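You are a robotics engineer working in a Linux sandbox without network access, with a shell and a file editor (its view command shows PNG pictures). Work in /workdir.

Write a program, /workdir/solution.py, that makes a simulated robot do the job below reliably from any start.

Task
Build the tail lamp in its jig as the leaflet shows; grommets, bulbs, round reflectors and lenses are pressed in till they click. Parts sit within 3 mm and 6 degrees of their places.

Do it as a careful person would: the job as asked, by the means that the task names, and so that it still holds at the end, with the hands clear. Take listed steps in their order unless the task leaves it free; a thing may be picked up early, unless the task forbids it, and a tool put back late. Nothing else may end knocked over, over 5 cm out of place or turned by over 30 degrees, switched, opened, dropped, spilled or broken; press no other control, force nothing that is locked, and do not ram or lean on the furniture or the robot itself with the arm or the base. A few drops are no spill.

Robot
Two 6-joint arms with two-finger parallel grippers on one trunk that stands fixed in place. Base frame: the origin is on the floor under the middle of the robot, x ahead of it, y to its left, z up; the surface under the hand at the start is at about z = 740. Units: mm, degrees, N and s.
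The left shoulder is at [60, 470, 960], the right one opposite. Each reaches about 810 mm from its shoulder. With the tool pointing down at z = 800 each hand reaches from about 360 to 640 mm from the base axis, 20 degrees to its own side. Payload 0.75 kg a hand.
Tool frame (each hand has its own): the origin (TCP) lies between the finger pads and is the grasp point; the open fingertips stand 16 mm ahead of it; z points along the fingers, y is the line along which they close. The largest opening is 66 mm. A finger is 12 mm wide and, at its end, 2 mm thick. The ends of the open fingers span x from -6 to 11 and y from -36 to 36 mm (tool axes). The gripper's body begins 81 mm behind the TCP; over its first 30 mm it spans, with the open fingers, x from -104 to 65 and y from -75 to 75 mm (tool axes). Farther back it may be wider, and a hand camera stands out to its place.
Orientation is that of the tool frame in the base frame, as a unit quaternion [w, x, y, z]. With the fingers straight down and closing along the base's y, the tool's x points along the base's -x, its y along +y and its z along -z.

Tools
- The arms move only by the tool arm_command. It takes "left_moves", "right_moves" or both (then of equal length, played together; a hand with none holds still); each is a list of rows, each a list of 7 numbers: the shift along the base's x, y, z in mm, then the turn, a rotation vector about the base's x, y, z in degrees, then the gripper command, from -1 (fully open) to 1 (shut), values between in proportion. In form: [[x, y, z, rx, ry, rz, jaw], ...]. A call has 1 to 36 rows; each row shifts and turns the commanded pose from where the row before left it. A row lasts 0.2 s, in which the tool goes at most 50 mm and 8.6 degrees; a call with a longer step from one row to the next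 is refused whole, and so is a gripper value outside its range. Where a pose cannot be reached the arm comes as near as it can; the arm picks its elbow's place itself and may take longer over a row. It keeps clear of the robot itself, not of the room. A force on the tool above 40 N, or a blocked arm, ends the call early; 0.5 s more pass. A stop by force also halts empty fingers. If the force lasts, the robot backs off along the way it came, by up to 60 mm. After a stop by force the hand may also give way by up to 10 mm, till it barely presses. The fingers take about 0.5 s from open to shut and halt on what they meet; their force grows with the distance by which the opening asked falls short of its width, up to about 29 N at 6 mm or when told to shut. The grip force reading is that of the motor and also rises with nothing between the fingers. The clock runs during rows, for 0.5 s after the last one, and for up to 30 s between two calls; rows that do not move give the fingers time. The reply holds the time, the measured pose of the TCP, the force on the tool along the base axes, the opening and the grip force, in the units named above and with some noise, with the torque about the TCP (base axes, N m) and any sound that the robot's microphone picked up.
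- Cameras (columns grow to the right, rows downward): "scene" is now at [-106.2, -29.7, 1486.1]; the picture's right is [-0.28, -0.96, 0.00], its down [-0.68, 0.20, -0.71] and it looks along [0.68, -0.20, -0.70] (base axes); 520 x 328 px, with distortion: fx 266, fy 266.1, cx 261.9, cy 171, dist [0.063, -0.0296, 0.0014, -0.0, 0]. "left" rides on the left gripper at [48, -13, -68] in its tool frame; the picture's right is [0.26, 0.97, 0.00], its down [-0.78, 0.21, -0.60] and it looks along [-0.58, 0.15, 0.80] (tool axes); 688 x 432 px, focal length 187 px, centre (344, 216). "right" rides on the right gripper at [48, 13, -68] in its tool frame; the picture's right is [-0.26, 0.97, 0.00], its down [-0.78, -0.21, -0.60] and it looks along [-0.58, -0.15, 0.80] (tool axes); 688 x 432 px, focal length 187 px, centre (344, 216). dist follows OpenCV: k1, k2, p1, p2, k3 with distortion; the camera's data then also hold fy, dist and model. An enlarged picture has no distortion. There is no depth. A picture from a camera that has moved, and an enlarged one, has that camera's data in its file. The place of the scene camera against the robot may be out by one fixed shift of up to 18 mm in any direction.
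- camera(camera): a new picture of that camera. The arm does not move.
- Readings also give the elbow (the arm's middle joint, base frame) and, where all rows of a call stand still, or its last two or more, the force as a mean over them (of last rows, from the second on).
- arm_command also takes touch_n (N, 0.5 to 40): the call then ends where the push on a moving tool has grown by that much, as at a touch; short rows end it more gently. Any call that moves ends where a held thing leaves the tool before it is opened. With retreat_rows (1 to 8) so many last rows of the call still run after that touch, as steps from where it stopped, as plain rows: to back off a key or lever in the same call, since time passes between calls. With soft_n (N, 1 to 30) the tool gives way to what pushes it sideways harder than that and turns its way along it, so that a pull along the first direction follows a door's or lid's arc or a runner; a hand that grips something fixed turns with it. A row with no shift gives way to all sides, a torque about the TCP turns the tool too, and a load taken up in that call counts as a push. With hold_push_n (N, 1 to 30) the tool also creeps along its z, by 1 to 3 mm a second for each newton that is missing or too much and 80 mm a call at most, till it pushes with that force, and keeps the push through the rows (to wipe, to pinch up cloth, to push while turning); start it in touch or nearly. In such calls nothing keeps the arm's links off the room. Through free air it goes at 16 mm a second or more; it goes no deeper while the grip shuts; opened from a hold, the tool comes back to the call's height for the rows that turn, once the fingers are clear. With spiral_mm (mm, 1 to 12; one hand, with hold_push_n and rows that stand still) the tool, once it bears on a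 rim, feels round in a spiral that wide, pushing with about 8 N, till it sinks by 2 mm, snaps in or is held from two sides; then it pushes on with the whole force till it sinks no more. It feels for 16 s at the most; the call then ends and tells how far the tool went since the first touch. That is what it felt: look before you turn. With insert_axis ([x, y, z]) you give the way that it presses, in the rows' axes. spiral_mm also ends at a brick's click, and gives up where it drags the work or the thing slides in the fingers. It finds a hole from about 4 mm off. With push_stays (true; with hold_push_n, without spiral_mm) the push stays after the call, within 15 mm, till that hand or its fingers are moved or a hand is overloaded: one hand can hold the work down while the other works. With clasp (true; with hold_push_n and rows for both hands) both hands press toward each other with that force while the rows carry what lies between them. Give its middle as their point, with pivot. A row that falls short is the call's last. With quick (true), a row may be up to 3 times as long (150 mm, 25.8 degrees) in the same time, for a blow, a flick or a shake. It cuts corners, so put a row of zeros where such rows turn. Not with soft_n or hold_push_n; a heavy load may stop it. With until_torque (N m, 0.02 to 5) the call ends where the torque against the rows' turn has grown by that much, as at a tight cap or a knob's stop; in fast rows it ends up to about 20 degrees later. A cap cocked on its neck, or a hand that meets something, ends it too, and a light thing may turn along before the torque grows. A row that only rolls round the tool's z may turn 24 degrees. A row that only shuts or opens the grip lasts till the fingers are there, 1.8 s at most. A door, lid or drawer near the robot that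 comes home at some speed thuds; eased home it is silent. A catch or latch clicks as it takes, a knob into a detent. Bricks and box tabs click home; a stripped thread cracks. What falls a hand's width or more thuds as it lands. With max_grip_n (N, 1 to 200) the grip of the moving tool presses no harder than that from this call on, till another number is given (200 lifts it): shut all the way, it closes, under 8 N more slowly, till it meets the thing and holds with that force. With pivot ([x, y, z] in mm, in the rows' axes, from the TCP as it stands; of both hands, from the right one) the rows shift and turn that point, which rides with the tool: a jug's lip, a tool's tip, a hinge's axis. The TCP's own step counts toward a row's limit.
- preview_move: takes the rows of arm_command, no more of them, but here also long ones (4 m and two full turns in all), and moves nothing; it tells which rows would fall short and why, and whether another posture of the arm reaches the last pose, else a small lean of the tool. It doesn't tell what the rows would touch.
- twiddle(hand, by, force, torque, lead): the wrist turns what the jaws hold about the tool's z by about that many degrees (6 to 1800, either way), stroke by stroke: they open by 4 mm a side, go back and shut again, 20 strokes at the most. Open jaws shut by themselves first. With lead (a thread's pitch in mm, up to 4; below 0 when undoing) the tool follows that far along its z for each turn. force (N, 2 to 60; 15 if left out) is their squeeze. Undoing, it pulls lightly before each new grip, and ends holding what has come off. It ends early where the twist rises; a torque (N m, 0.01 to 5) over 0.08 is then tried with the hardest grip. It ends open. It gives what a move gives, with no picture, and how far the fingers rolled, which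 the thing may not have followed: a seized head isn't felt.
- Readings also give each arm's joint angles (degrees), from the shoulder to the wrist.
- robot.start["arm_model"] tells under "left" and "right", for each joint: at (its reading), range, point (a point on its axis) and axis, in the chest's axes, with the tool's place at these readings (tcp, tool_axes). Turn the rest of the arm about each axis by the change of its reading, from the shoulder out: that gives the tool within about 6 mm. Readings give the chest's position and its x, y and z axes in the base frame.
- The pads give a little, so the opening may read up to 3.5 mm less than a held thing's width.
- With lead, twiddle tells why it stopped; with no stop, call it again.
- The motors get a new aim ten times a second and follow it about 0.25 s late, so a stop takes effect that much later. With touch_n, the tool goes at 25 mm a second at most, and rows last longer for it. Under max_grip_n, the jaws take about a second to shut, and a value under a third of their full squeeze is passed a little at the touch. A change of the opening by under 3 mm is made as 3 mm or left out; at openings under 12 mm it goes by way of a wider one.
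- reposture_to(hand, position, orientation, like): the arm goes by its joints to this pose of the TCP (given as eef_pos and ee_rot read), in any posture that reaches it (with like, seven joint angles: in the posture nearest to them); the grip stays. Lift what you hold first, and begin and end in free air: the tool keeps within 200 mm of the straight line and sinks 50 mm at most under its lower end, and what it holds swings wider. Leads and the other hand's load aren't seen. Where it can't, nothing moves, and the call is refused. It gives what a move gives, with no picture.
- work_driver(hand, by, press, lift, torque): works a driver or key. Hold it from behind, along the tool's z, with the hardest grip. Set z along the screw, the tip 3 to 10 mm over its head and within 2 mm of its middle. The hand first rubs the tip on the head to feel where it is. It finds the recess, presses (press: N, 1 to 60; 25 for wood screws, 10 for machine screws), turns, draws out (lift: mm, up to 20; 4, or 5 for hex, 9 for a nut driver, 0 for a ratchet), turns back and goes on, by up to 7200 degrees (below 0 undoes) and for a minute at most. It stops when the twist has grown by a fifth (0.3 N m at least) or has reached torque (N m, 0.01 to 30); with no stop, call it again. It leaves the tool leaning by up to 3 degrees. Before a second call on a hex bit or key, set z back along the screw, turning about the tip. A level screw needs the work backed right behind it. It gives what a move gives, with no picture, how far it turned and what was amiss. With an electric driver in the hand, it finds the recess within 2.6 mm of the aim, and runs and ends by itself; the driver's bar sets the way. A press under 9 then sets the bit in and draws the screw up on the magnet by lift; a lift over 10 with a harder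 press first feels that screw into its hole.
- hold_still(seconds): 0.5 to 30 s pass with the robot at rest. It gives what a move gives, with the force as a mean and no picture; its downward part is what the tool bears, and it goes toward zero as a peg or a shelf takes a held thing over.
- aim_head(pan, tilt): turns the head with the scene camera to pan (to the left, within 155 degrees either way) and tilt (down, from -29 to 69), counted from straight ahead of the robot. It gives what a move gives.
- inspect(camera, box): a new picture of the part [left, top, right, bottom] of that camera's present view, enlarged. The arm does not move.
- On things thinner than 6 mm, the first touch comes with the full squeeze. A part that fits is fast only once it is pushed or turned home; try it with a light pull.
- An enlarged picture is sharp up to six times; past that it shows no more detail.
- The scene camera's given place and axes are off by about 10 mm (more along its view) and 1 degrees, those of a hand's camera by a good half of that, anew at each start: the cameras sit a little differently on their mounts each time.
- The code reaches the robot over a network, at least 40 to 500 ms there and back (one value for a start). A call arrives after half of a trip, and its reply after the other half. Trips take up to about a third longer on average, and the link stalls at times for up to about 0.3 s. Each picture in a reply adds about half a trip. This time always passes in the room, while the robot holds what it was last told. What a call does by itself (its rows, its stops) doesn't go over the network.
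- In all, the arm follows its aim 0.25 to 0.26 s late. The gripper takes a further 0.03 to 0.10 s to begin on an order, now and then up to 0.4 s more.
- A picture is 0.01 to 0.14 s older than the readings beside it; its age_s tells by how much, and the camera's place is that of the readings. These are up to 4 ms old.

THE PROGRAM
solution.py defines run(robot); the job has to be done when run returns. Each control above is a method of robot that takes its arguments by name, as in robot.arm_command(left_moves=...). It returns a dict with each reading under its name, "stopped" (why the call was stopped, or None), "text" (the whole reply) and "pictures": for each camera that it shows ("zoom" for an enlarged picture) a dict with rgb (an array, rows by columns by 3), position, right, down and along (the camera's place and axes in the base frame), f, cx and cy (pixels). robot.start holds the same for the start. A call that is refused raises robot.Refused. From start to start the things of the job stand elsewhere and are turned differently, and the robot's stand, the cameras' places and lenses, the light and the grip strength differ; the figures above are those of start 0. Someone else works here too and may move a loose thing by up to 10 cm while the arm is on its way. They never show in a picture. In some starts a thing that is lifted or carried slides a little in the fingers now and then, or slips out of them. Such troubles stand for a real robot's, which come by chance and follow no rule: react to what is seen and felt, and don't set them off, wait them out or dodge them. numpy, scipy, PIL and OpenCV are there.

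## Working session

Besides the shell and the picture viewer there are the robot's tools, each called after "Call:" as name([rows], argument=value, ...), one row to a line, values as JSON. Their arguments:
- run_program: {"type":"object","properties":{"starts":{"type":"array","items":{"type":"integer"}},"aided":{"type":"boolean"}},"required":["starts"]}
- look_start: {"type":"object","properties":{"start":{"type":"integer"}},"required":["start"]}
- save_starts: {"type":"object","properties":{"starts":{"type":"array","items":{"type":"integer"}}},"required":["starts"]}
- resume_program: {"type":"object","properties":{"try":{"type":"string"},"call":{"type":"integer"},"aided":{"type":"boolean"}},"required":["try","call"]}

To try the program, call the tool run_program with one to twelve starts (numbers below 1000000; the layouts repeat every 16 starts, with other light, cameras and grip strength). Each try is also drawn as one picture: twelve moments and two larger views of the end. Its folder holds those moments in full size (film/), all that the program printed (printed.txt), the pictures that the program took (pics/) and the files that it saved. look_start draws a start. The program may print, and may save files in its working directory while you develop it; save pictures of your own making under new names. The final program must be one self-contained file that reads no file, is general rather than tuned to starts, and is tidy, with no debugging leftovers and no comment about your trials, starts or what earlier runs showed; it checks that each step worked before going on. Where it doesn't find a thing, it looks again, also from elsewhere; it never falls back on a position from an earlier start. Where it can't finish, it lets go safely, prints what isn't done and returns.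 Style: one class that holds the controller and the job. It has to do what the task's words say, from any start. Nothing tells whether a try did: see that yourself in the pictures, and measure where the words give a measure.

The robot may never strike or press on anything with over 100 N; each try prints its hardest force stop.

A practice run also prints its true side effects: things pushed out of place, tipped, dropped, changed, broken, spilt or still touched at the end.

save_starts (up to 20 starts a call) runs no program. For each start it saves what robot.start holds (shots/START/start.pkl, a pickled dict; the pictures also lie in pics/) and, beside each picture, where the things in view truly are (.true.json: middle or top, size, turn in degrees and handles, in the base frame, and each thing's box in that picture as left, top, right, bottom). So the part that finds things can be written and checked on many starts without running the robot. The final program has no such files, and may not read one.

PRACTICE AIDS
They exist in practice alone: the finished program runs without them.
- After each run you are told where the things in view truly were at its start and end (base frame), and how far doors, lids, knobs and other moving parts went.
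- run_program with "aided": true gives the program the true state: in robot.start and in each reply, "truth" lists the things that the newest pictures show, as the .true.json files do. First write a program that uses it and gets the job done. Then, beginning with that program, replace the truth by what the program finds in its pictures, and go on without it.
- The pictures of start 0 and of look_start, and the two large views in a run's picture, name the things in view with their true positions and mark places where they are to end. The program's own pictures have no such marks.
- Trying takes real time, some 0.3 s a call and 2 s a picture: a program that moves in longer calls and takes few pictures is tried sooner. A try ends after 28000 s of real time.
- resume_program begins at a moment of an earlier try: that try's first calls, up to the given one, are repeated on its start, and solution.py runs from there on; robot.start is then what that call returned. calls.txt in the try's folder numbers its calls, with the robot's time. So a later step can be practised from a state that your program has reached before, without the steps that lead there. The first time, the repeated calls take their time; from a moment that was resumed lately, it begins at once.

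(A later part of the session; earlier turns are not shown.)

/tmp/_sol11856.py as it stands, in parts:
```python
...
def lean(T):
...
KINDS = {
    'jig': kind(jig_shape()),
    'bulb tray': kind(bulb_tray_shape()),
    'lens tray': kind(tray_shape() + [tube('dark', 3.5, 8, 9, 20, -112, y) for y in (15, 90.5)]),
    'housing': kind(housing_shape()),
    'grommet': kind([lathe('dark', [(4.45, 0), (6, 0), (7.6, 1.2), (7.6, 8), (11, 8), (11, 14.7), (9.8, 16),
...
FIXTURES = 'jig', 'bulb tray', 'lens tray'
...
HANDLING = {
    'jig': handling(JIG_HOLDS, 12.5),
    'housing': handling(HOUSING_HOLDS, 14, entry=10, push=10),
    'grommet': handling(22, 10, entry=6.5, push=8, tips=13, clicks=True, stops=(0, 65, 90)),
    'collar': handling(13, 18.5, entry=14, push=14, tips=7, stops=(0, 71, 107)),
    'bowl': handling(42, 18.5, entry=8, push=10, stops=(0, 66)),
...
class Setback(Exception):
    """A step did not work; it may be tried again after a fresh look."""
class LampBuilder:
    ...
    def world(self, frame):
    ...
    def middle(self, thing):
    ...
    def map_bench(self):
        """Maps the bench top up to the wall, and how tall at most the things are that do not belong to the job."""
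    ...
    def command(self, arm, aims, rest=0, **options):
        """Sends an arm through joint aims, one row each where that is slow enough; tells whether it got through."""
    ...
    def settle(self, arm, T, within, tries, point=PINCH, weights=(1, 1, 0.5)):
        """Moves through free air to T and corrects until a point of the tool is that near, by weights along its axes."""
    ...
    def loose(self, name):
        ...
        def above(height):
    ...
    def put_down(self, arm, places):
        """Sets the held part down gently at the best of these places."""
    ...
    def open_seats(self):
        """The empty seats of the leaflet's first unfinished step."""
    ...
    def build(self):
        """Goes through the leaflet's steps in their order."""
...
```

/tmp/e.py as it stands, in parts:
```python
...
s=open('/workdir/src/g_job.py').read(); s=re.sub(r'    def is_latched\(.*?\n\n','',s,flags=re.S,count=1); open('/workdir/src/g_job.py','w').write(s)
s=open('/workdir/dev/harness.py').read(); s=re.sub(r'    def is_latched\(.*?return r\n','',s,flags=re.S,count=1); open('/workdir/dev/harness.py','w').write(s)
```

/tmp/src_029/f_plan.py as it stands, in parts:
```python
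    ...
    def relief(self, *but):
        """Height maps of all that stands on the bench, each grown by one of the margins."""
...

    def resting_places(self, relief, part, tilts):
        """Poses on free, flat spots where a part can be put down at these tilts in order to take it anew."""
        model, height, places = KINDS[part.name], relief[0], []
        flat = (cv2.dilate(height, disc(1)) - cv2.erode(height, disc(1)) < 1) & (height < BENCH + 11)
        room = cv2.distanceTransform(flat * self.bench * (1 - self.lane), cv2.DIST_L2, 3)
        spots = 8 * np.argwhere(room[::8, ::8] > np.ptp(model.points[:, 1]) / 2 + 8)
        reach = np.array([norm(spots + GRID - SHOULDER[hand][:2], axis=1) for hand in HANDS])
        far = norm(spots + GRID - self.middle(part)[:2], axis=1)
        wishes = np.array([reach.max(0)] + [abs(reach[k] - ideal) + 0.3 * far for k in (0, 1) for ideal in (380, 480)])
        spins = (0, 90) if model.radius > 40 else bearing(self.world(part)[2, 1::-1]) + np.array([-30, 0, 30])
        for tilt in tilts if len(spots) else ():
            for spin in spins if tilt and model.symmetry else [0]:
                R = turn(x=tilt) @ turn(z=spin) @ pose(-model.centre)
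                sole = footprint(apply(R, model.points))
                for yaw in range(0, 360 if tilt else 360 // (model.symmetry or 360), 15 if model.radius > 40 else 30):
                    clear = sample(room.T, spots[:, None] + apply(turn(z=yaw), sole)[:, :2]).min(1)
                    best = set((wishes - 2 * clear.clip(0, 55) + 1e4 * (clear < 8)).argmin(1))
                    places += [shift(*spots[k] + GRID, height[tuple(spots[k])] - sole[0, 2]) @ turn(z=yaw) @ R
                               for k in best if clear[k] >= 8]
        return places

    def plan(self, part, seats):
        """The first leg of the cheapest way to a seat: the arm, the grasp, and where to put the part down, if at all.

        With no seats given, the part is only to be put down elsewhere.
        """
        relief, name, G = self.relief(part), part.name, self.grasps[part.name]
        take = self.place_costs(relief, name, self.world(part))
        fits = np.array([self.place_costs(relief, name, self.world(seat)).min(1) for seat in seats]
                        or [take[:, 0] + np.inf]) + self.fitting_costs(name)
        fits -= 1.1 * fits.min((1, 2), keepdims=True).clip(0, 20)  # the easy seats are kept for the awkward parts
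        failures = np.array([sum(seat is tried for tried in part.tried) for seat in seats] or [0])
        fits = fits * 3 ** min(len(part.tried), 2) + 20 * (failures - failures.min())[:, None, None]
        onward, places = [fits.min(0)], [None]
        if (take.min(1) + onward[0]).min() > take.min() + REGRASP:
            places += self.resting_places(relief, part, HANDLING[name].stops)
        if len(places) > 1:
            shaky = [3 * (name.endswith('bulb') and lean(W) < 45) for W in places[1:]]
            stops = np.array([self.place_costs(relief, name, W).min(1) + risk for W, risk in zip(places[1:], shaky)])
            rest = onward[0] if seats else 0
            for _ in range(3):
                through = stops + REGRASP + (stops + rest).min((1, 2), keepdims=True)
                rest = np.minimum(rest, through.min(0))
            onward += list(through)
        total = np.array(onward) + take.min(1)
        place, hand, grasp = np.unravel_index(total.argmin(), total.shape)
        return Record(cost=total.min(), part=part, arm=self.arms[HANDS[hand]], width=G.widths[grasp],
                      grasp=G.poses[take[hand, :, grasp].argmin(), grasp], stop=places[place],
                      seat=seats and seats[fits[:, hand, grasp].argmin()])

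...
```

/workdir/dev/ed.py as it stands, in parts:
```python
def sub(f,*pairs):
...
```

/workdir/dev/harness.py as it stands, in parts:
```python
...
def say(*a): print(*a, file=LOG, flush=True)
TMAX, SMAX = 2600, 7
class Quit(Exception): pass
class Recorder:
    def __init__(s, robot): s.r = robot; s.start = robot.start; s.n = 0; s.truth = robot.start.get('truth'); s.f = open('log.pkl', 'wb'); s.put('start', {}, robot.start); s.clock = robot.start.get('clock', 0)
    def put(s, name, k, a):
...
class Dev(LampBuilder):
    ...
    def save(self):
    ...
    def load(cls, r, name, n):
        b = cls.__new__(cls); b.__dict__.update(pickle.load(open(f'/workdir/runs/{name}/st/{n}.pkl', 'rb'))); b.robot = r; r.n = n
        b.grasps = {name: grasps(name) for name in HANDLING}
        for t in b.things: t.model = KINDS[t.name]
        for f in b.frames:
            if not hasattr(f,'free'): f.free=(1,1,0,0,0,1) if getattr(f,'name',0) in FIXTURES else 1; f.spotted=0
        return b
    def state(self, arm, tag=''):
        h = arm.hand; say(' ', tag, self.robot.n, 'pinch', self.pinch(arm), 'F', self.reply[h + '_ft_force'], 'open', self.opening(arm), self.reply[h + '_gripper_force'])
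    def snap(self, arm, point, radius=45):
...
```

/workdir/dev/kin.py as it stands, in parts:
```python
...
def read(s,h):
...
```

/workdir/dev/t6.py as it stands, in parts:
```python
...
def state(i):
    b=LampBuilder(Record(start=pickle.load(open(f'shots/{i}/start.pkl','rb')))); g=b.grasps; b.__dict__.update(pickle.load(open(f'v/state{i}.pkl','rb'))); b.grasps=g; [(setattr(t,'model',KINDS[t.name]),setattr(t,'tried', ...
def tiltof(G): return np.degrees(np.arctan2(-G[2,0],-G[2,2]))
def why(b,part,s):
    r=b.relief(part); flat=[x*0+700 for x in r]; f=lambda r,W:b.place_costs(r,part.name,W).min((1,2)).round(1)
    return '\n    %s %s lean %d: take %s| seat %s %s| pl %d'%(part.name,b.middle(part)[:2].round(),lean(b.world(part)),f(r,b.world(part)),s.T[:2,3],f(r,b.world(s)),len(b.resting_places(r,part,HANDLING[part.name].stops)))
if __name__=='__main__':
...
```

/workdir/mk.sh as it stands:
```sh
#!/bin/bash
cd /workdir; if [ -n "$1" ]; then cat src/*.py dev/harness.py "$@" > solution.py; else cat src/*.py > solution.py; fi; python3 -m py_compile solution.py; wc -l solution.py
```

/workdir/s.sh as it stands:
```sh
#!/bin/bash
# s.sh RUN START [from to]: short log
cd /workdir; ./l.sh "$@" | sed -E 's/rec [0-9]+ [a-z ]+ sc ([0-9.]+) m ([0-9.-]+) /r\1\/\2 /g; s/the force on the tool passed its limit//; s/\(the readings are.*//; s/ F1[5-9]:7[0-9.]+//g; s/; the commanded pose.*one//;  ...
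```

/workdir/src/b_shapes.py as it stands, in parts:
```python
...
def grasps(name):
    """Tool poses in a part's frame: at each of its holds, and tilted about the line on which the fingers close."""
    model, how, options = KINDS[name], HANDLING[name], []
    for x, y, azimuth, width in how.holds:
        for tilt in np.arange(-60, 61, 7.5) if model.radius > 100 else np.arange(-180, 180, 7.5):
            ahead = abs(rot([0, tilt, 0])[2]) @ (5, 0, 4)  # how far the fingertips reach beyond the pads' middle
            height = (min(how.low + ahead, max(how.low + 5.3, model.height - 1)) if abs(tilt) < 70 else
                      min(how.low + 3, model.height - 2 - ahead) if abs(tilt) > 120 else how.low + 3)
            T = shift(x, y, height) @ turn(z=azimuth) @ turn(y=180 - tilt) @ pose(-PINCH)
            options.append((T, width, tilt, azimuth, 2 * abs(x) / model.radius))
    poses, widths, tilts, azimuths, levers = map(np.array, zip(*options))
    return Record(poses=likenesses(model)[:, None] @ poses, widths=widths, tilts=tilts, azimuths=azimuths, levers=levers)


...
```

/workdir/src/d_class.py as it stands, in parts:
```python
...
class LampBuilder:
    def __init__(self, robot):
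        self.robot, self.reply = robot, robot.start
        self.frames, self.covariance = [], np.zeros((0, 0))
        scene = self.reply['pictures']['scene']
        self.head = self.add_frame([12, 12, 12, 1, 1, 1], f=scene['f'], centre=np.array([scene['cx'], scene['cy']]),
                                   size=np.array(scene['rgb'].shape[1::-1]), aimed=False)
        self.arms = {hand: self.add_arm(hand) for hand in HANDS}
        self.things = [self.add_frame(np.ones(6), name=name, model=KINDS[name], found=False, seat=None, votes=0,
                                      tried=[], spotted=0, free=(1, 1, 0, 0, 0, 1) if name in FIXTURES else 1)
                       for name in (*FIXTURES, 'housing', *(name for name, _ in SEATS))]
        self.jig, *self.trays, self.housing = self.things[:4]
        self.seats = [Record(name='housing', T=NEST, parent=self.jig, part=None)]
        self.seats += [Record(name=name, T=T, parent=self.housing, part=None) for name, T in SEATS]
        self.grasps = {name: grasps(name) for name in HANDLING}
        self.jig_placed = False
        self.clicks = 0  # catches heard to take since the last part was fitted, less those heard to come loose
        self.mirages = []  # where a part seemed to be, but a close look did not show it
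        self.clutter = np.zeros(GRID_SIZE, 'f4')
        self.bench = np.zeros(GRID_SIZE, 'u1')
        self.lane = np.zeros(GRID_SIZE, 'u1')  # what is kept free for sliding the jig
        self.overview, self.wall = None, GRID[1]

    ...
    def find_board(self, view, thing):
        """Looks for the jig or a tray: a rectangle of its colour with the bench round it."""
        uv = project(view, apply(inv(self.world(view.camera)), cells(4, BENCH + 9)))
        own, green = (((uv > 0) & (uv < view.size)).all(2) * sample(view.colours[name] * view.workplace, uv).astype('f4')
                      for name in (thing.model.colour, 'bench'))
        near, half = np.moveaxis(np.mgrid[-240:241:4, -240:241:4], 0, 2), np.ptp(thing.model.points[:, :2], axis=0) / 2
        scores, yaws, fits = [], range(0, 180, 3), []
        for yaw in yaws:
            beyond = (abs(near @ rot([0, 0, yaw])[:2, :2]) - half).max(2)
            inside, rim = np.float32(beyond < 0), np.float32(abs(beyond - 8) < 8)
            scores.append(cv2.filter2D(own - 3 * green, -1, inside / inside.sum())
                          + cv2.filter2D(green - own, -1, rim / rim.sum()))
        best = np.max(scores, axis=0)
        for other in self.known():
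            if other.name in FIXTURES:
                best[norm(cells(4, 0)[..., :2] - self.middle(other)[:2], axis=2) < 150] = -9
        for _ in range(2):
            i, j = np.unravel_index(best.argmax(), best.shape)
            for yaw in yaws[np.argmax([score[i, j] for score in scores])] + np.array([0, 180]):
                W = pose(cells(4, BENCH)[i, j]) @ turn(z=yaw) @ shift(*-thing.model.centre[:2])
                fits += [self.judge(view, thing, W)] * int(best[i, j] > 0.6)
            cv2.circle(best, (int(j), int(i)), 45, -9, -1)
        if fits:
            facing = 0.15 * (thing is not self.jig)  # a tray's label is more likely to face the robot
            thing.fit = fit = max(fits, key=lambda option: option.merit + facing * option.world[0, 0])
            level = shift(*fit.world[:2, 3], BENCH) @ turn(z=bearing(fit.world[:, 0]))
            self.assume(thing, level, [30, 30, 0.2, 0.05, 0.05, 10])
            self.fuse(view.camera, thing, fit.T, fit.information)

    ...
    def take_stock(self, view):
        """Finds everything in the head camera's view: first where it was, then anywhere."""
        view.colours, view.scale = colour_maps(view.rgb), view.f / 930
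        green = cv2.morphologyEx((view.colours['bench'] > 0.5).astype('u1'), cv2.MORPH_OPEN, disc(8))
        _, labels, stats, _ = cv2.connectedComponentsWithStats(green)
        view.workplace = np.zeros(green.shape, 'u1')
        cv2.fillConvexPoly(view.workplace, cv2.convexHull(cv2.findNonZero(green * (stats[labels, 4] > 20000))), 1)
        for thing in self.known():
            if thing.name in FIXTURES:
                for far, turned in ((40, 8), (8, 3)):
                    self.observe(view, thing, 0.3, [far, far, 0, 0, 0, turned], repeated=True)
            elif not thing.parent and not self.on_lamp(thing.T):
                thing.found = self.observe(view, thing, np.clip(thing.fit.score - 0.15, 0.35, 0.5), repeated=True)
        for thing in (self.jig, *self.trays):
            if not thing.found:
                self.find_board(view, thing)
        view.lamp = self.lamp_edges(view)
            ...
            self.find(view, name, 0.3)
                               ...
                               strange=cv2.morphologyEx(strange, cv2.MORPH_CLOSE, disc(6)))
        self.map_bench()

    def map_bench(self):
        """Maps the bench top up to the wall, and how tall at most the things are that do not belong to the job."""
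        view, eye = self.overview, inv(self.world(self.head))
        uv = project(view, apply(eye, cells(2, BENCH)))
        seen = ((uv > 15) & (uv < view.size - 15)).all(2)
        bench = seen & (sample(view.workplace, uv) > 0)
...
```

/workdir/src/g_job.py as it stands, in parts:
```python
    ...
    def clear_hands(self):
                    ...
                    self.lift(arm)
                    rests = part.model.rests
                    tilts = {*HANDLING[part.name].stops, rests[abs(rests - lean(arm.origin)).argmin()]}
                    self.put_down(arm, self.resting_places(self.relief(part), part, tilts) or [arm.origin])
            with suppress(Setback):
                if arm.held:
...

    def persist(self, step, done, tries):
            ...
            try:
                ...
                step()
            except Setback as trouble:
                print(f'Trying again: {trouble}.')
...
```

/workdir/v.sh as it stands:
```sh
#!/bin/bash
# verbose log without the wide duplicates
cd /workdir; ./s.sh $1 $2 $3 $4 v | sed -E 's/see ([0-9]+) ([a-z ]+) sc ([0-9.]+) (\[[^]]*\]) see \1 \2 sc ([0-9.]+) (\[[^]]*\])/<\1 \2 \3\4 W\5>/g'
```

```bash
cd /workdir; cat > /tmp/e4.py <<'E'
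exec(open('dev/ed.py').read())
sub('d_class','''                                      tried=[], spotted=0, free=(1, 1, 0, 0, 0, 1) if name in FIXTURES else 1)
''','''                                      tried=[], likely=None, spotted=0,
                                      free=(1, 1, 0, 0, 0, 1) if name in FIXTURES else 1)
''')
sub('f_plan' if 'def resting_places' in open('src/f_plan.py').read() else 'e_move',
'''    def resting_places(self, relief, part, tilts):
        """Poses on free, flat spots where a part can be put down at these tilts in order to take it anew."""
        model, height, places = KINDS[part.name], relief[0], []
''','''    def resting_places(self, relief, part, origin):
        """Poses on free, flat spots where a part that lay at `origin` can be put down in order to take it anew."""
        model, height, places = KINDS[part.name], relief[0], []
        tilts = {*HANDLING[part.name].stops, model.rests[abs(model.rests - lean(origin)).argmin()]}
''',
'self.resting_places(relief, part, HANDLING[name].stops)','self.resting_places(relief, part, self.world(part))',
'''        failures = np.array([sum(seat is tried for tried in part.tried) for seat in seats] or [0])
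''','''        failures = np.array([sum(seat is tried for tried in part.tried) - (seat is part.likely) / 2
                             for seat in seats] or [0])
''')
sub('g_job','''                    rests = part.model.rests
                    tilts = {*HANDLING[part.name].stops, rests[abs(rests - lean(arm.origin)).argmin()]}
                    self.put_down(arm, self.resting_places(self.relief(part), part, tilts) or [arm.origin])
''','''                    self.put_down(arm, self.resting_places(self.relief(part), part, arm.origin) or [arm.origin])
''',
'''        self.map_bench()

    def place_jig''','''        self.map_bench()
        # An amber lens catches only on its own side, and the tray has them in the order of their seats.
        lenses = sorted(self.loose('amber lens'), key=lambda part: norm(self.middle(part) - self.middle(self.trays[1])))
        for lens, seat in zip(lenses, self.seats[-2:]):
            lens.likely = seat

    def place_jig''',
'''            except Setback as trouble:''','''            except (Setback, self.robot.Refused, np.linalg.LinAlgError) as trouble:''')
sub('/workdir/dev/harness.py','s.start = robot.start;','s.start = robot.start; s.Refused = robot.Refused;',
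"f.spotted=0\n","f.spotted=0\n            f.likely=getattr(f,'likely',None)\n")
sub('/workdir/dev/base.py',"f.spotted=0\n","f.spotted=0\n        f.likely=getattr(f,'likely',None)\n")
sub('/workdir/dev/t6.py',"setattr(t,'tried',[])","setattr(t,'tried',[]),setattr(t,'likely',None)")
E
python3 /tmp/e4.py
for s in 48 63; do ./s.sh 028 $s 240 480 | grep -v '^PRESS' | cut -c1-330; echo; done
```

```text
hover 244 [0 0.2 18.1] F0:14.1 F4:9.5 F7:3.9 F10:1.1 F14:1.1 DONE collar tries 1 t=388 [0.6 -0.7 0.4] e[-6.4 -0.4 0.7] tilt 3/0
@255 EXAM collar [338 -452 761] lean 0 cost 9.2 right r0.70/0.47 lean 1 moved [-0.1 -0.1 0.2] e[-5.6 -1.1 0.2] tilt 1/0
TAKE collar right w13 cost -0.0 gtilt 7 slant 7 seat [92 48] grip 264 11.9 32.9
hover 274 [0.2 1.3 16.9] F0:14.8 F4:14.4 F7:14.3
hover 279 [0.3 0.7 16.3] F0:14.6 F4:14.6 F7:14.6
hover 287 [0.6 0 16.9] F0:14.9 F4:14.9 F7:14.9
hover 292 [-1.2 -1.3 15.3] F0:10.6 F4:7.6 F7:2.6 F10:0.8 F14:0.6 DONE collar tries 4 t=457 [0.2 -0.4 0.1] e[-6 -0.3 0.7] tilt 2/0
@303 EXAM collar [621 -503 749] lean 110 cost 9.2 right r0.66/0.84 lean 106 moved [-2.4 -0.4 0.3] r0.75/0.91 lean 106 moved [-1.1 1.8 2.1] e[-7.3 -1.1 -0.6] tilt 106/107
TAKE collar right w13 cost 10.2 gtilt 105 slant 5 seat [-92 48] stop (([462., -210., 744]), 71) grip 316 11.5 33.5 NIS29 F2:749.9
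@324 EXAM collar [467 -219 747] lean 72 cost 3.4 right r0.80/0.95 lean 71 moved [-0.5 3.6 0.8] r0.69/0.74 lean 71 moved [-0.3 -2.1 0.1] e[-6.8 -0.1 1] tilt 71/71
TAKE collar right w13 cost 2.1 gtilt 30 slant 41 seat [-92 48]
SETBACK 342 the fingers did not get round the collar
@352 EXAM collar [466 -216 748] lean 69 cost 2.1 right r0.74/0.86 lean 70 moved [0.6 0.3 -0.1] r0.65/0.69 lean 71 moved [0 -0.3 0.2] e[-6.5 -0.5 0.6] tilt 70/71
TAKE collar right w13 cost 2.2 gtilt 30 slant 41 seat [-92 48]
SETBACK 372 the fingers did not get round the collar
@382 EXAM collar [466 -216 748] lean 69 cost 2.0 right r0.72/0.83 lean 70 moved [0.4 1.7 -0.1] r0.74/0.81 lean 71 moved [-0.1 -1.8 0.3] e[-6.2 0.8 0.2] tilt 70/71
TAKE collar right w13 cost 2.1 gtilt 30 slant 41 seat [-92 48]
SETBACK 402 the fingers did not get round the collar
@412 EXAM collar [467 -217 748] lean 67 cost 1.3 right r0.72/0.82 lean 70 moved [-0.6 1.7 -0.5] r0.65/0.74 lean 70 moved [0.1 -0.7 0.1] e[-6.3 0.4 0.5] tilt 70/71
TAKE collar right w13 cost 2.0 gtilt 30 slant 40 seat [-92 48] grip 426 16.4 33.6
SETBACK 426 the fingers did not close on the collar
@438 EXAM collar [467 -217 749] lean 64 cost 1.2 right r0.69/0.80 lean 70 moved [0.1 2.1 -0.8] r0.67/0.74 lean 71 moved [-0.3 -0.9 0.2] e[-7 0.9 0.4] tilt 70/71
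TAKE collar right w13 cost 2.1 gtilt 30 slant 40 seat [-92 48] grip 452 11.5 32.9 NIS39
hover 462 [1.1 -1.9 16.8] F0:10.4 F4:6.9 F7:2.5 F10:2.1 DONE collar tries 1 t=710 [0 -0.1 -0.1] e[-6.2 0.4 0.3] tilt 0/0
@472 EXAM bowl [582 -327 762] lean 1 cost -0.1 right NIS35 r0.83/1.05 lean 0 moved [2.7 -4.4 -0.2] r0.85/1.15 lean 0 moved [0.2 -0.2 0.2] e[-7 -0.3 -0.4] tilt 0/0
TAKE bowl right w42 cost -0.1 gtilt 7 slant 7 seat [-92 0]


hover 241 [-0.1 -0.2 16.7] F0:14.3 F4:10.6 F7:6 F10:4.1 F14:0.9 DONE collar tries 1 t=376 [0.1 0.1 0] e[-2.1 2 0.7] tilt 0/0
@252 EXAM collar [386 -327 761] lean 0 cost 5.8 right r0.66/0.95 lean 1 moved [-0.4 0.7 0.2] e[-1.5 0.9 -0.1] tilt 0/0
TAKE collar right w13 cost 0.1 gtilt 7 slant 7 seat [0 48] grip 260 11.5 32.8
hover 270 [0.3 0.2 17.9] F0:15.1 F4:14.9 F7:14.6
hover 276 [0.4 -0.7 16.4] F0:16.1 F4:12.2 F7:6.1 F10:4.3 F14:3.7 DONE collar tries 2 t=427 [0.5 1.1 1.3] e[-2.2 2.2 1.9] tilt 6/0
@287 EXAM collar [607 -476 756] lean 69 cost 5.8 right r0.33/0.23 lean 72 moved [-2.6 -5.3 1.3] r0.53/0.51 lean 71 moved [8.1 -5.5 -7.8] r0.62/0.66 lean 71 moved [-0.9 0.9 1.4] e[-2.4 1.1 0.6] tilt 70/71
TAKE collar right w13 cost 5.8 gtilt 75 slant 5 seat [92 48] stop (([526., -606., 744]), 71) grip 302 16.4 32.9
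SETBACK 302 the fingers did not close on the collar
@314 EXAM collar [605 -479 757] lean 70 cost 5.8 right r0.29/0.17 lean 73 moved [-1.4 -3.3 0.3] r0.19/0.02 lean 104 moved [-3.5 -11.1 2] r0.65/0.74 lean 70 moved [9.1 -6.7 -8.9] e[-3 -0.3 -0.8] tilt 70/70
TAKE collar right w13 cost 5.8 gtilt 75 slant 6 seat [92 48] stop (([526., -606., 744]), 71) grip 325 11.5 32.9 F2:750.7
@333 EXAM collar [533 -597 748] lean 71 cost 1.8 right r0.73/0.76 lean 71 moved [-1 0.6 -0.5] r0.70/0.80 lean 71 moved [0.1 -0.3 0] e[-3.3 0.4 0.9] tilt 71/71
TAKE collar right w13 cost 1.8 gtilt 30 slant 41 seat [92 48] grip 345 16.1 32.8
SETBACK 345 the fingers did not close on the collar
@357 EXAM collar [532 -595 748] lean 70 cost 2.0 right r0.72/0.75 lean 71 moved [0.2 -0.6 0.1] r0.71/0.78 lean 71 moved [-0.3 -0.3 0] e[-3 -0.1 -0.1] tilt 70/70
TAKE collar right w13 cost 1.9 gtilt 30 slant 40 seat [92 48] grip 369 11.5 32.7
hover 378 [-0.4 0.7 15.7] F0:12.9 F4:10.8 F7:6.2 F10:5 DONE collar tries 1 t=595 [-0.2 0.2 0.2] e[-2.6 2.1 0.7] tilt 0/0
@388 EXAM bowl [529 -359 762] lean 1 cost -0.1 right NIS15 r0.76/0.94 lean 0 moved [-0.3 -0.4 0] e[-1.6 0.4 -0.1] tilt 0/0
TAKE bowl right w42 cost -0.1 gtilt 15 slant 15 seat [92 0] grip 396 40.6 33.1
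hover 406 [-0.2 -0.3 9] F0:8.3 F4:4.4 F7:1.6 F10:1.3 DONE bowl tries 1 t=639 [0 -0.1 0.9] e[-2.5 0.7 1.2] tilt 0/0
@416 EXAM bowl [455 -556 753] lean 1 cost -0.1 right NIS19 r0.84/1.05 lean 1 moved [3.5 0.3 0.1] e[0.3 0.9 0] tilt 1/0
TAKE bowl right w42 cost -0.1 gtilt 7 slant 7 seat [-92 0] grip 427 40.6 32.8
hover 437 [-0.9 1.4 10.9] F0:9.8 F4:9.8 F7:9.8
hover 442 [-0.1 0.4 12.1] F0:9.6 F4:9.7 F7:9.6
hover 453 [1.2 -0.8 8.3] F0:7.6 F4:5 F7:1.8 F10:1.8 DONE bowl tries 3 t=715 [0.2 -0.1 0] e[-3.2 1.3 0.4] tilt 0/0
@463 EXAM bowl [621 -422 753] lean 1 cost -0.0 right NIS21 r0.81/1.03 lean 0 moved [2.5 0 0.4] r0.81/1.07 lean 0 moved [-1.8 -0.3 -1.1] e[-1.2 0.7 0.9] tilt 0/0
TAKE bowl right w42 cost -0.0 gtilt 7 slant 8 seat [27 0] grip 476 40.6 33.0
```

```bash
cd /workdir; ./v.sh 028 48 330 343 | cut -c1-200; python3 dev/calls.py 028 48 331 343 | cut -c1-220; diff /tmp/src_028/g_job.py src/g_job.py | grep -n -A3 -B3 'get round'; ./s.sh 029 68 240 480 | grep -v '^PRESS' | cut -c1-250 | head -30
```

```text
 <330 collar 0.68[0.3 -0.3 -0.8 0.6 0 0.9] W0.68> set 331 1 [0.3 -0.6 0.2] set 335 4 [-1.9 6 2.1] set 338 3 [0.9 -2.9 -0.4] set 342 4 [0.2 5.4 2.4]
SETBACK 342 the fingers did not get round the collar
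331 r t512.4 3 [  1.5  -2.5 -19.7] jaw 22  -> [ 481.5 -233.   768. ] F [-6. -2.  2.] op 22.0 0.1  
332 r t513.6 3 [ -4.5   2.8 -16.2] jaw 22  -> [ 477.6 -226.8  756. ] F [-5. -0.  4.] op 22.0 0.2  
333 r t514.6 2 [-1.9 -6.1 -3. ] jaw 22  -> [ 477.  -226.1  754. ] F [0. 5. 4.] op 22.0 0.0  
334 r t515.6 2 [ 5.2 -0.1  3.7] jaw 22  -> [ 477.8 -226.9  754.6] F [-5.  1.  5.] op 22.0 0.0  
335 r t516.6 2 [-2.7 -2.3 -2.6] jaw 22  -> [ 478.2 -226.9  754.8] F [2. 4. 4.] op 22.0 0.1  
336 r t517.8 3 [ 5.2  0.3 26.2] jaw 22  -> [ 483.2 -238.5  765.3] F [ 4.  1. -4.] op 22.0 0.1  
337 r t518.8 2 [-0.8  5.1  0.5] jaw 22  -> [ 483.3 -235.8  767.1] F [ 6.  2. -3.] op 22.0 0.0  
338 r t519.8 2 [-3.4  0.9 -1.9] jaw 22  -> [ 482.1 -235.3  767.5] F [ 5.  0. -2.] op 22.0 0.0  
339 r t521.0 3 [ -1.1   0.4 -22.7] jaw 22  -> [ 478.3 -229.2  756.2] F [-6.  1.  4.] op 22.0 0.1  
340 r t522.0 2 [-0.1 -5.3 -2. ] jaw 22  -> [ 479.6 -228.1  755.7] F [-2.  3.  6.] op 22.0 0.1  
341 r t523.0 2 [-0.5 -1.9 -0.6] jaw 22  -> [ 477.3 -229.2  755.8] F [-6.  3.  7.] op 22.0 0.0  
342 r t523.9 2 [3.4 0.5 0.6] jaw 22  -> [ 480.2 -227.7  755.1] F [-3.  3.  6.] op 22.0 0.1  
343 r t525.1 3 [-1.6  5.4 40.6] jaw 22  -> [ 480.  -232.9  779.9] F [ 4.  2. -3.] op 22.0 0.0  

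@241 EXAM grommet [405 -132 751] lean 90 cost 5.6 right r0.79/1.14 lean 90 moved [1.8 2.2 -0.3] r0.70/0.97 lean 90 moved [0 -0.6 0]
TAKE grommet right w22 cost 5.8 gtilt -82 slant 9 seat [92 48] stop (([418., -136., 747]), 65) grip 253 18.3 13.8 F2:751.5
@261 EXAM grommet [410 -133 751] lean 65 cost 1.8 left r0.81/1.16 lean 65 moved [1.3 -1.2 -0.8] r0.81/1.10 lean 65 moved [0 0.1 -0.1]
TAKE grommet left w22 cost 1.9 gtilt 23 slant 43 seat [92 48] grip 274 18.0 16.2
hover 282 [-0.3 0.8 9.7] F0:5.4 F4:2.2 F7:1.5
@303 EXAM collar [397 -298 762] lean 1 cost 6.2 right r0.72/0.82 lean 1 moved [0.7 -1.2 -1.2] r0.67/0.87 lean 1 moved [0.9 -0.2 0.7] e[-3.3 -3.5 0.6] tilt 1/0
TAKE collar right w13 cost 0.4 gtilt 15 slant 14 seat [-92 48] grip 313 11.6 33.1
hover 321 [0.4 0.2 16.3] F0:13.7 F4:11.3 F7:2.5 F10:0.7 F14:0.7 DONE collar tries 1 t=626 [0.9 1 1.2] e[-1.1 -3.3 1.6] tilt 6/0
@332 EXAM collar [434 -307 761] lean 1 cost 6.2 right NIS20 r0.71/0.68 lean 1 moved [0.9 -0.3 -0.1] e[-2.9 -2.9 0.1] tilt 1/0
TAKE collar right w13 cost 1.3 gtilt 30 slant 30 seat [0 48] grip 340 11.6 33.0
hover 348 [-0.3 0.4 18.3] F0:11.6 F4:7 F7:1.2 F10:1.2 DONE collar tries 1 t=671 [-0.1 0.3 -0.2] e[-0.5 -3.3 0.1] tilt 1/0
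@358 EXAM collar [394 -490 750] lean 107 cost 6.2 right r0.67/0.68 lean 109 moved [1.1 -0.7 -0.5] r0.71/0.68 lean 109 moved [1 -1.4 1.5] e[-5 -2.9 1.1] tilt 108/107
TAKE collar right w13 cost 6.6 gtilt 98 slant 11 seat [92 48] stop (([414., -130., 744]), 71) grip 369 15.1 33.3 F2:752.4
@378 EXAM collar [405 -124 750] lean 71 cost 1.3 left r0.66/0.73 lean 71 moved [3.6 -1.5 -2.5] r0.72/0.80 lean 71 moved [0 0.4 0.1] e[-2.5 -3.6 0.8] tilt 71/71
TAKE collar left w13 cost 1.5 gtilt 30 slant 41 seat [92 48] grip 388 11.6 33.0
hover 395 [0.5 0.7 17.1] F0:14.8 F4:14.9 F7:14.4
hover 403 [0.1 0 16.6] F0:14.7 F4:14.3 F7:12.8 NIS56
hover 413 [2.1 -0.5 18.4] F0:12.2
!! 415 None pop F4:2.3 F7:2.2 F10:1.7 NIS25
@452 EXAM bowl [647 -534 754] lean 1 cost 5.0 right r0.83/1.09 lean 0 moved [0.9 -0.5 -0.5] e[-5.4 -4.6 -0.1] tilt 0/0
TAKE bowl right w42 cost -0.0 gtilt 7 slant 7 seat [-92 0] grip 462 40.6 33.3
hover 471 [-0.2 0.2 11.6] F0:9.7 F4:9.7 F7:9.7
hover 476 [0.5 -0.5 9.9] F0:9.5 F4:9.3 F7:9.2
```

```bash
cd /workdir; cat > /tmp/e5.py <<'E'
exec(open('dev/ed.py').read())
sub('g_job','''        for _ in range(2):
            self.settle(arm, above(top + 9), 2, 3)
            if norm(self.settle(arm, above(0), 1.4, 4, weights=(0.8, 1.4, 1))) < 4:''','''        for spare in (0, 2):  # fingertips that meet the ground slide off their mark
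            self.settle(arm, above(top + 9), 2, 3)
            if norm(self.settle(arm, above(spare), 1.4, 4, weights=(0.8, 1.4, 1))) < 4:''')
sub('b_shapes','''    for x, y, azimuth, width in how.holds:
        for tilt''','''    waist = how.low + (5.5 if name == 'collar' else 3)  # from the side, the fingers must miss a collar's flange
    for x, y, azimuth, width in how.holds:
        for tilt''','if abs(tilt) > 120 else how.low + 3)','if abs(tilt) > 120 else waist)')
E
python3 /tmp/e5.py; cat > dev/x9.py <<'E'
START=int(os.getcwd().split('start')[-1]) if 'start' in os.getcwd() else 0
RNG=np.random.default_rng(START)
class X(Dev):
    bad=0
    def trace(self, arm, path, rest=1):
        p=arm.held
        if p and lean(arm.origin)>45: p.drops=9
        if p and 'lens' in p.name and getattr(self,'cur',None) and len(path)>5 and getattr(p,'drops',0)<2 and norm(path[0][:2,3]-path[-1][:2,3])>40:
            p.drops=getattr(p,'drops',0)+1; k=int(RNG.uniform(.05,.3)*len(path))+1
            super().trace(arm,path[:k],0); jaw=arm.jaw; arm.jaw=min(arm.width+6,66); self.command(arm,[],3); arm.jaw=jaw; self.command(arm,[],3)
            say('DROP',p.name,self.robot.n,k,len(path),self.middle(p).round()); raise Setback('test drop')
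        return super().trace(arm,path,rest)
    def clear_hands(self):
        self.bad+=1; super().clear_hands()
    def record(self,part,seat):
        self.bad=0; super().record(part,seat)
    def advance(self):
        if len(self.seats)==20:
            S=self.seats; self.seats=[S[0],S[17],S[18],S[19]]
        if self.bad>7:
            s=self.open_seats()[0]; say('GIVEUP',s.name); self.bad=0
            if s.name=='housing': raise Quit()
            self.seats=[x for x in self.seats if x is not s]
        if all(s.part for s in self.seats): raise Quit()
        super().advance()
def main(r):
    global SMAX,TMAX
    full=START%16 not in (2,6); SMAX=12 if full else 40; TMAX=2800 if full else 1800
    b=(Dev if full else X)(r)
    try: b.build()
    finally: b.save(); b.snap(None,b.middle(b.housing)); import resource; u=resource.getrusage(0); say('END cpu %.0f rss %d'%(u.ru_utime,u.ru_maxrss/1e3))
E
sed -i 's/len(b.resting_places(r,part,HANDLING\[part.name\].stops))/len(b.resting_places(r,part,part.T))/' dev/t6.py
(python3 dev/t40.py 66:453 70:812 & python3 dev/t6.py 0 4 12 | cut -c1-250; wait)
```

```text
66:453 red lens [503. 188. 768.] lean 178 cost 16.3 left w 56 hold [ 0.  0. 23.] gt -180 slant 1 3s
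66:453 red lens [468. 220. 767.] lean 180 cost 12.3 left w 56 hold [ 0.  0. 23.] gt -135 slant 45 3s
66:453 red lens [420. 396. 798.] lean 90 cost 6.3 left w 56 hold [ 0. -0. 26.] gt 29 slant 59 1s
70:812 red lens [452.  78. 758.] lean 179 cost 13.9 left w 56 hold [-25.   0.  23.] gt -142 slant 37 3s
70:812 red lens [420. 324. 807.] lean 90 cost 6.0 left w 56 hold [ 0.  0. 26.] gt 45 slant 45 1s
70:812 red lens [500. 300. 767.] lean 0 cost -0.0 left w 56 hold [ 0.  0. 25.] gt 7 slant 7 0s
0 JIG [ 421. -141.] y174 e24 -> [391. -81.] y-179 e5 l[ 36. -60.]t-37 c0.9 8s H w16 t15 c1.0 
    collar [ 623. -504.] lean 107: take [inf  1.]| seat [92. 48.] [0.3 0.2]| pl 125 => R-104*71/10.7 18s
4 JIG [574.  -1.] y-14 e250 ASIDE bowl 4.1 [ 398. -130.] -> [469.  14.] y-8 e29 l[-60.   4.]t-22 c0.9 11s H w16 t7 c1.8 
    grommet [ 354. -219.] lean 179: take [inf 0.9]| seat [92. 48.] [1.1 inf]| pl 185 => R-127*90/13.0 
    collar [ 398. -487.] lean 105: take [inf 0.3]| seat [92. 48.] [0.4 6.8]| pl 125 => R-97*71/6.8 
    bowl [ 730. -183.] lean 73: take [inf inf]| seat [27.  0.] [1.  1.1]| pl 65 => L-180/inf 
    reflector [510. 459.] lean 179: take [0.9 inf]| seat [ 30. -58.] [1.4 0. ]| pl 158 => L-135*90/12.0 39s
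12 JIG [ 455. -108.] y-167 e40 -> [380. -33.] y-179 e4 r[ 36. -60.]t7 c0.9 7s H w16 t22 c1.4 
    collar [ 282. -491.] lean 70: take [inf  0.]| seat [92. 48.] [0.2 0.2]| pl 121 => R-82*71/6.8 
    bowl [ 628. -341.] lean 65: take [inf  0.]| seat [27.  0.] [0.2 0.9]| pl 65 => R74*66/5.8 19s
```

```bash
cd /workdir; ./mk.sh dev/x9.py; rm -rf /tmp/src_030; cp -r src /tmp/src_030; df -h /workdir | tail -1
```

```text
2161 solution.py
/dev/vda        252G   22G   60G  27% /
```

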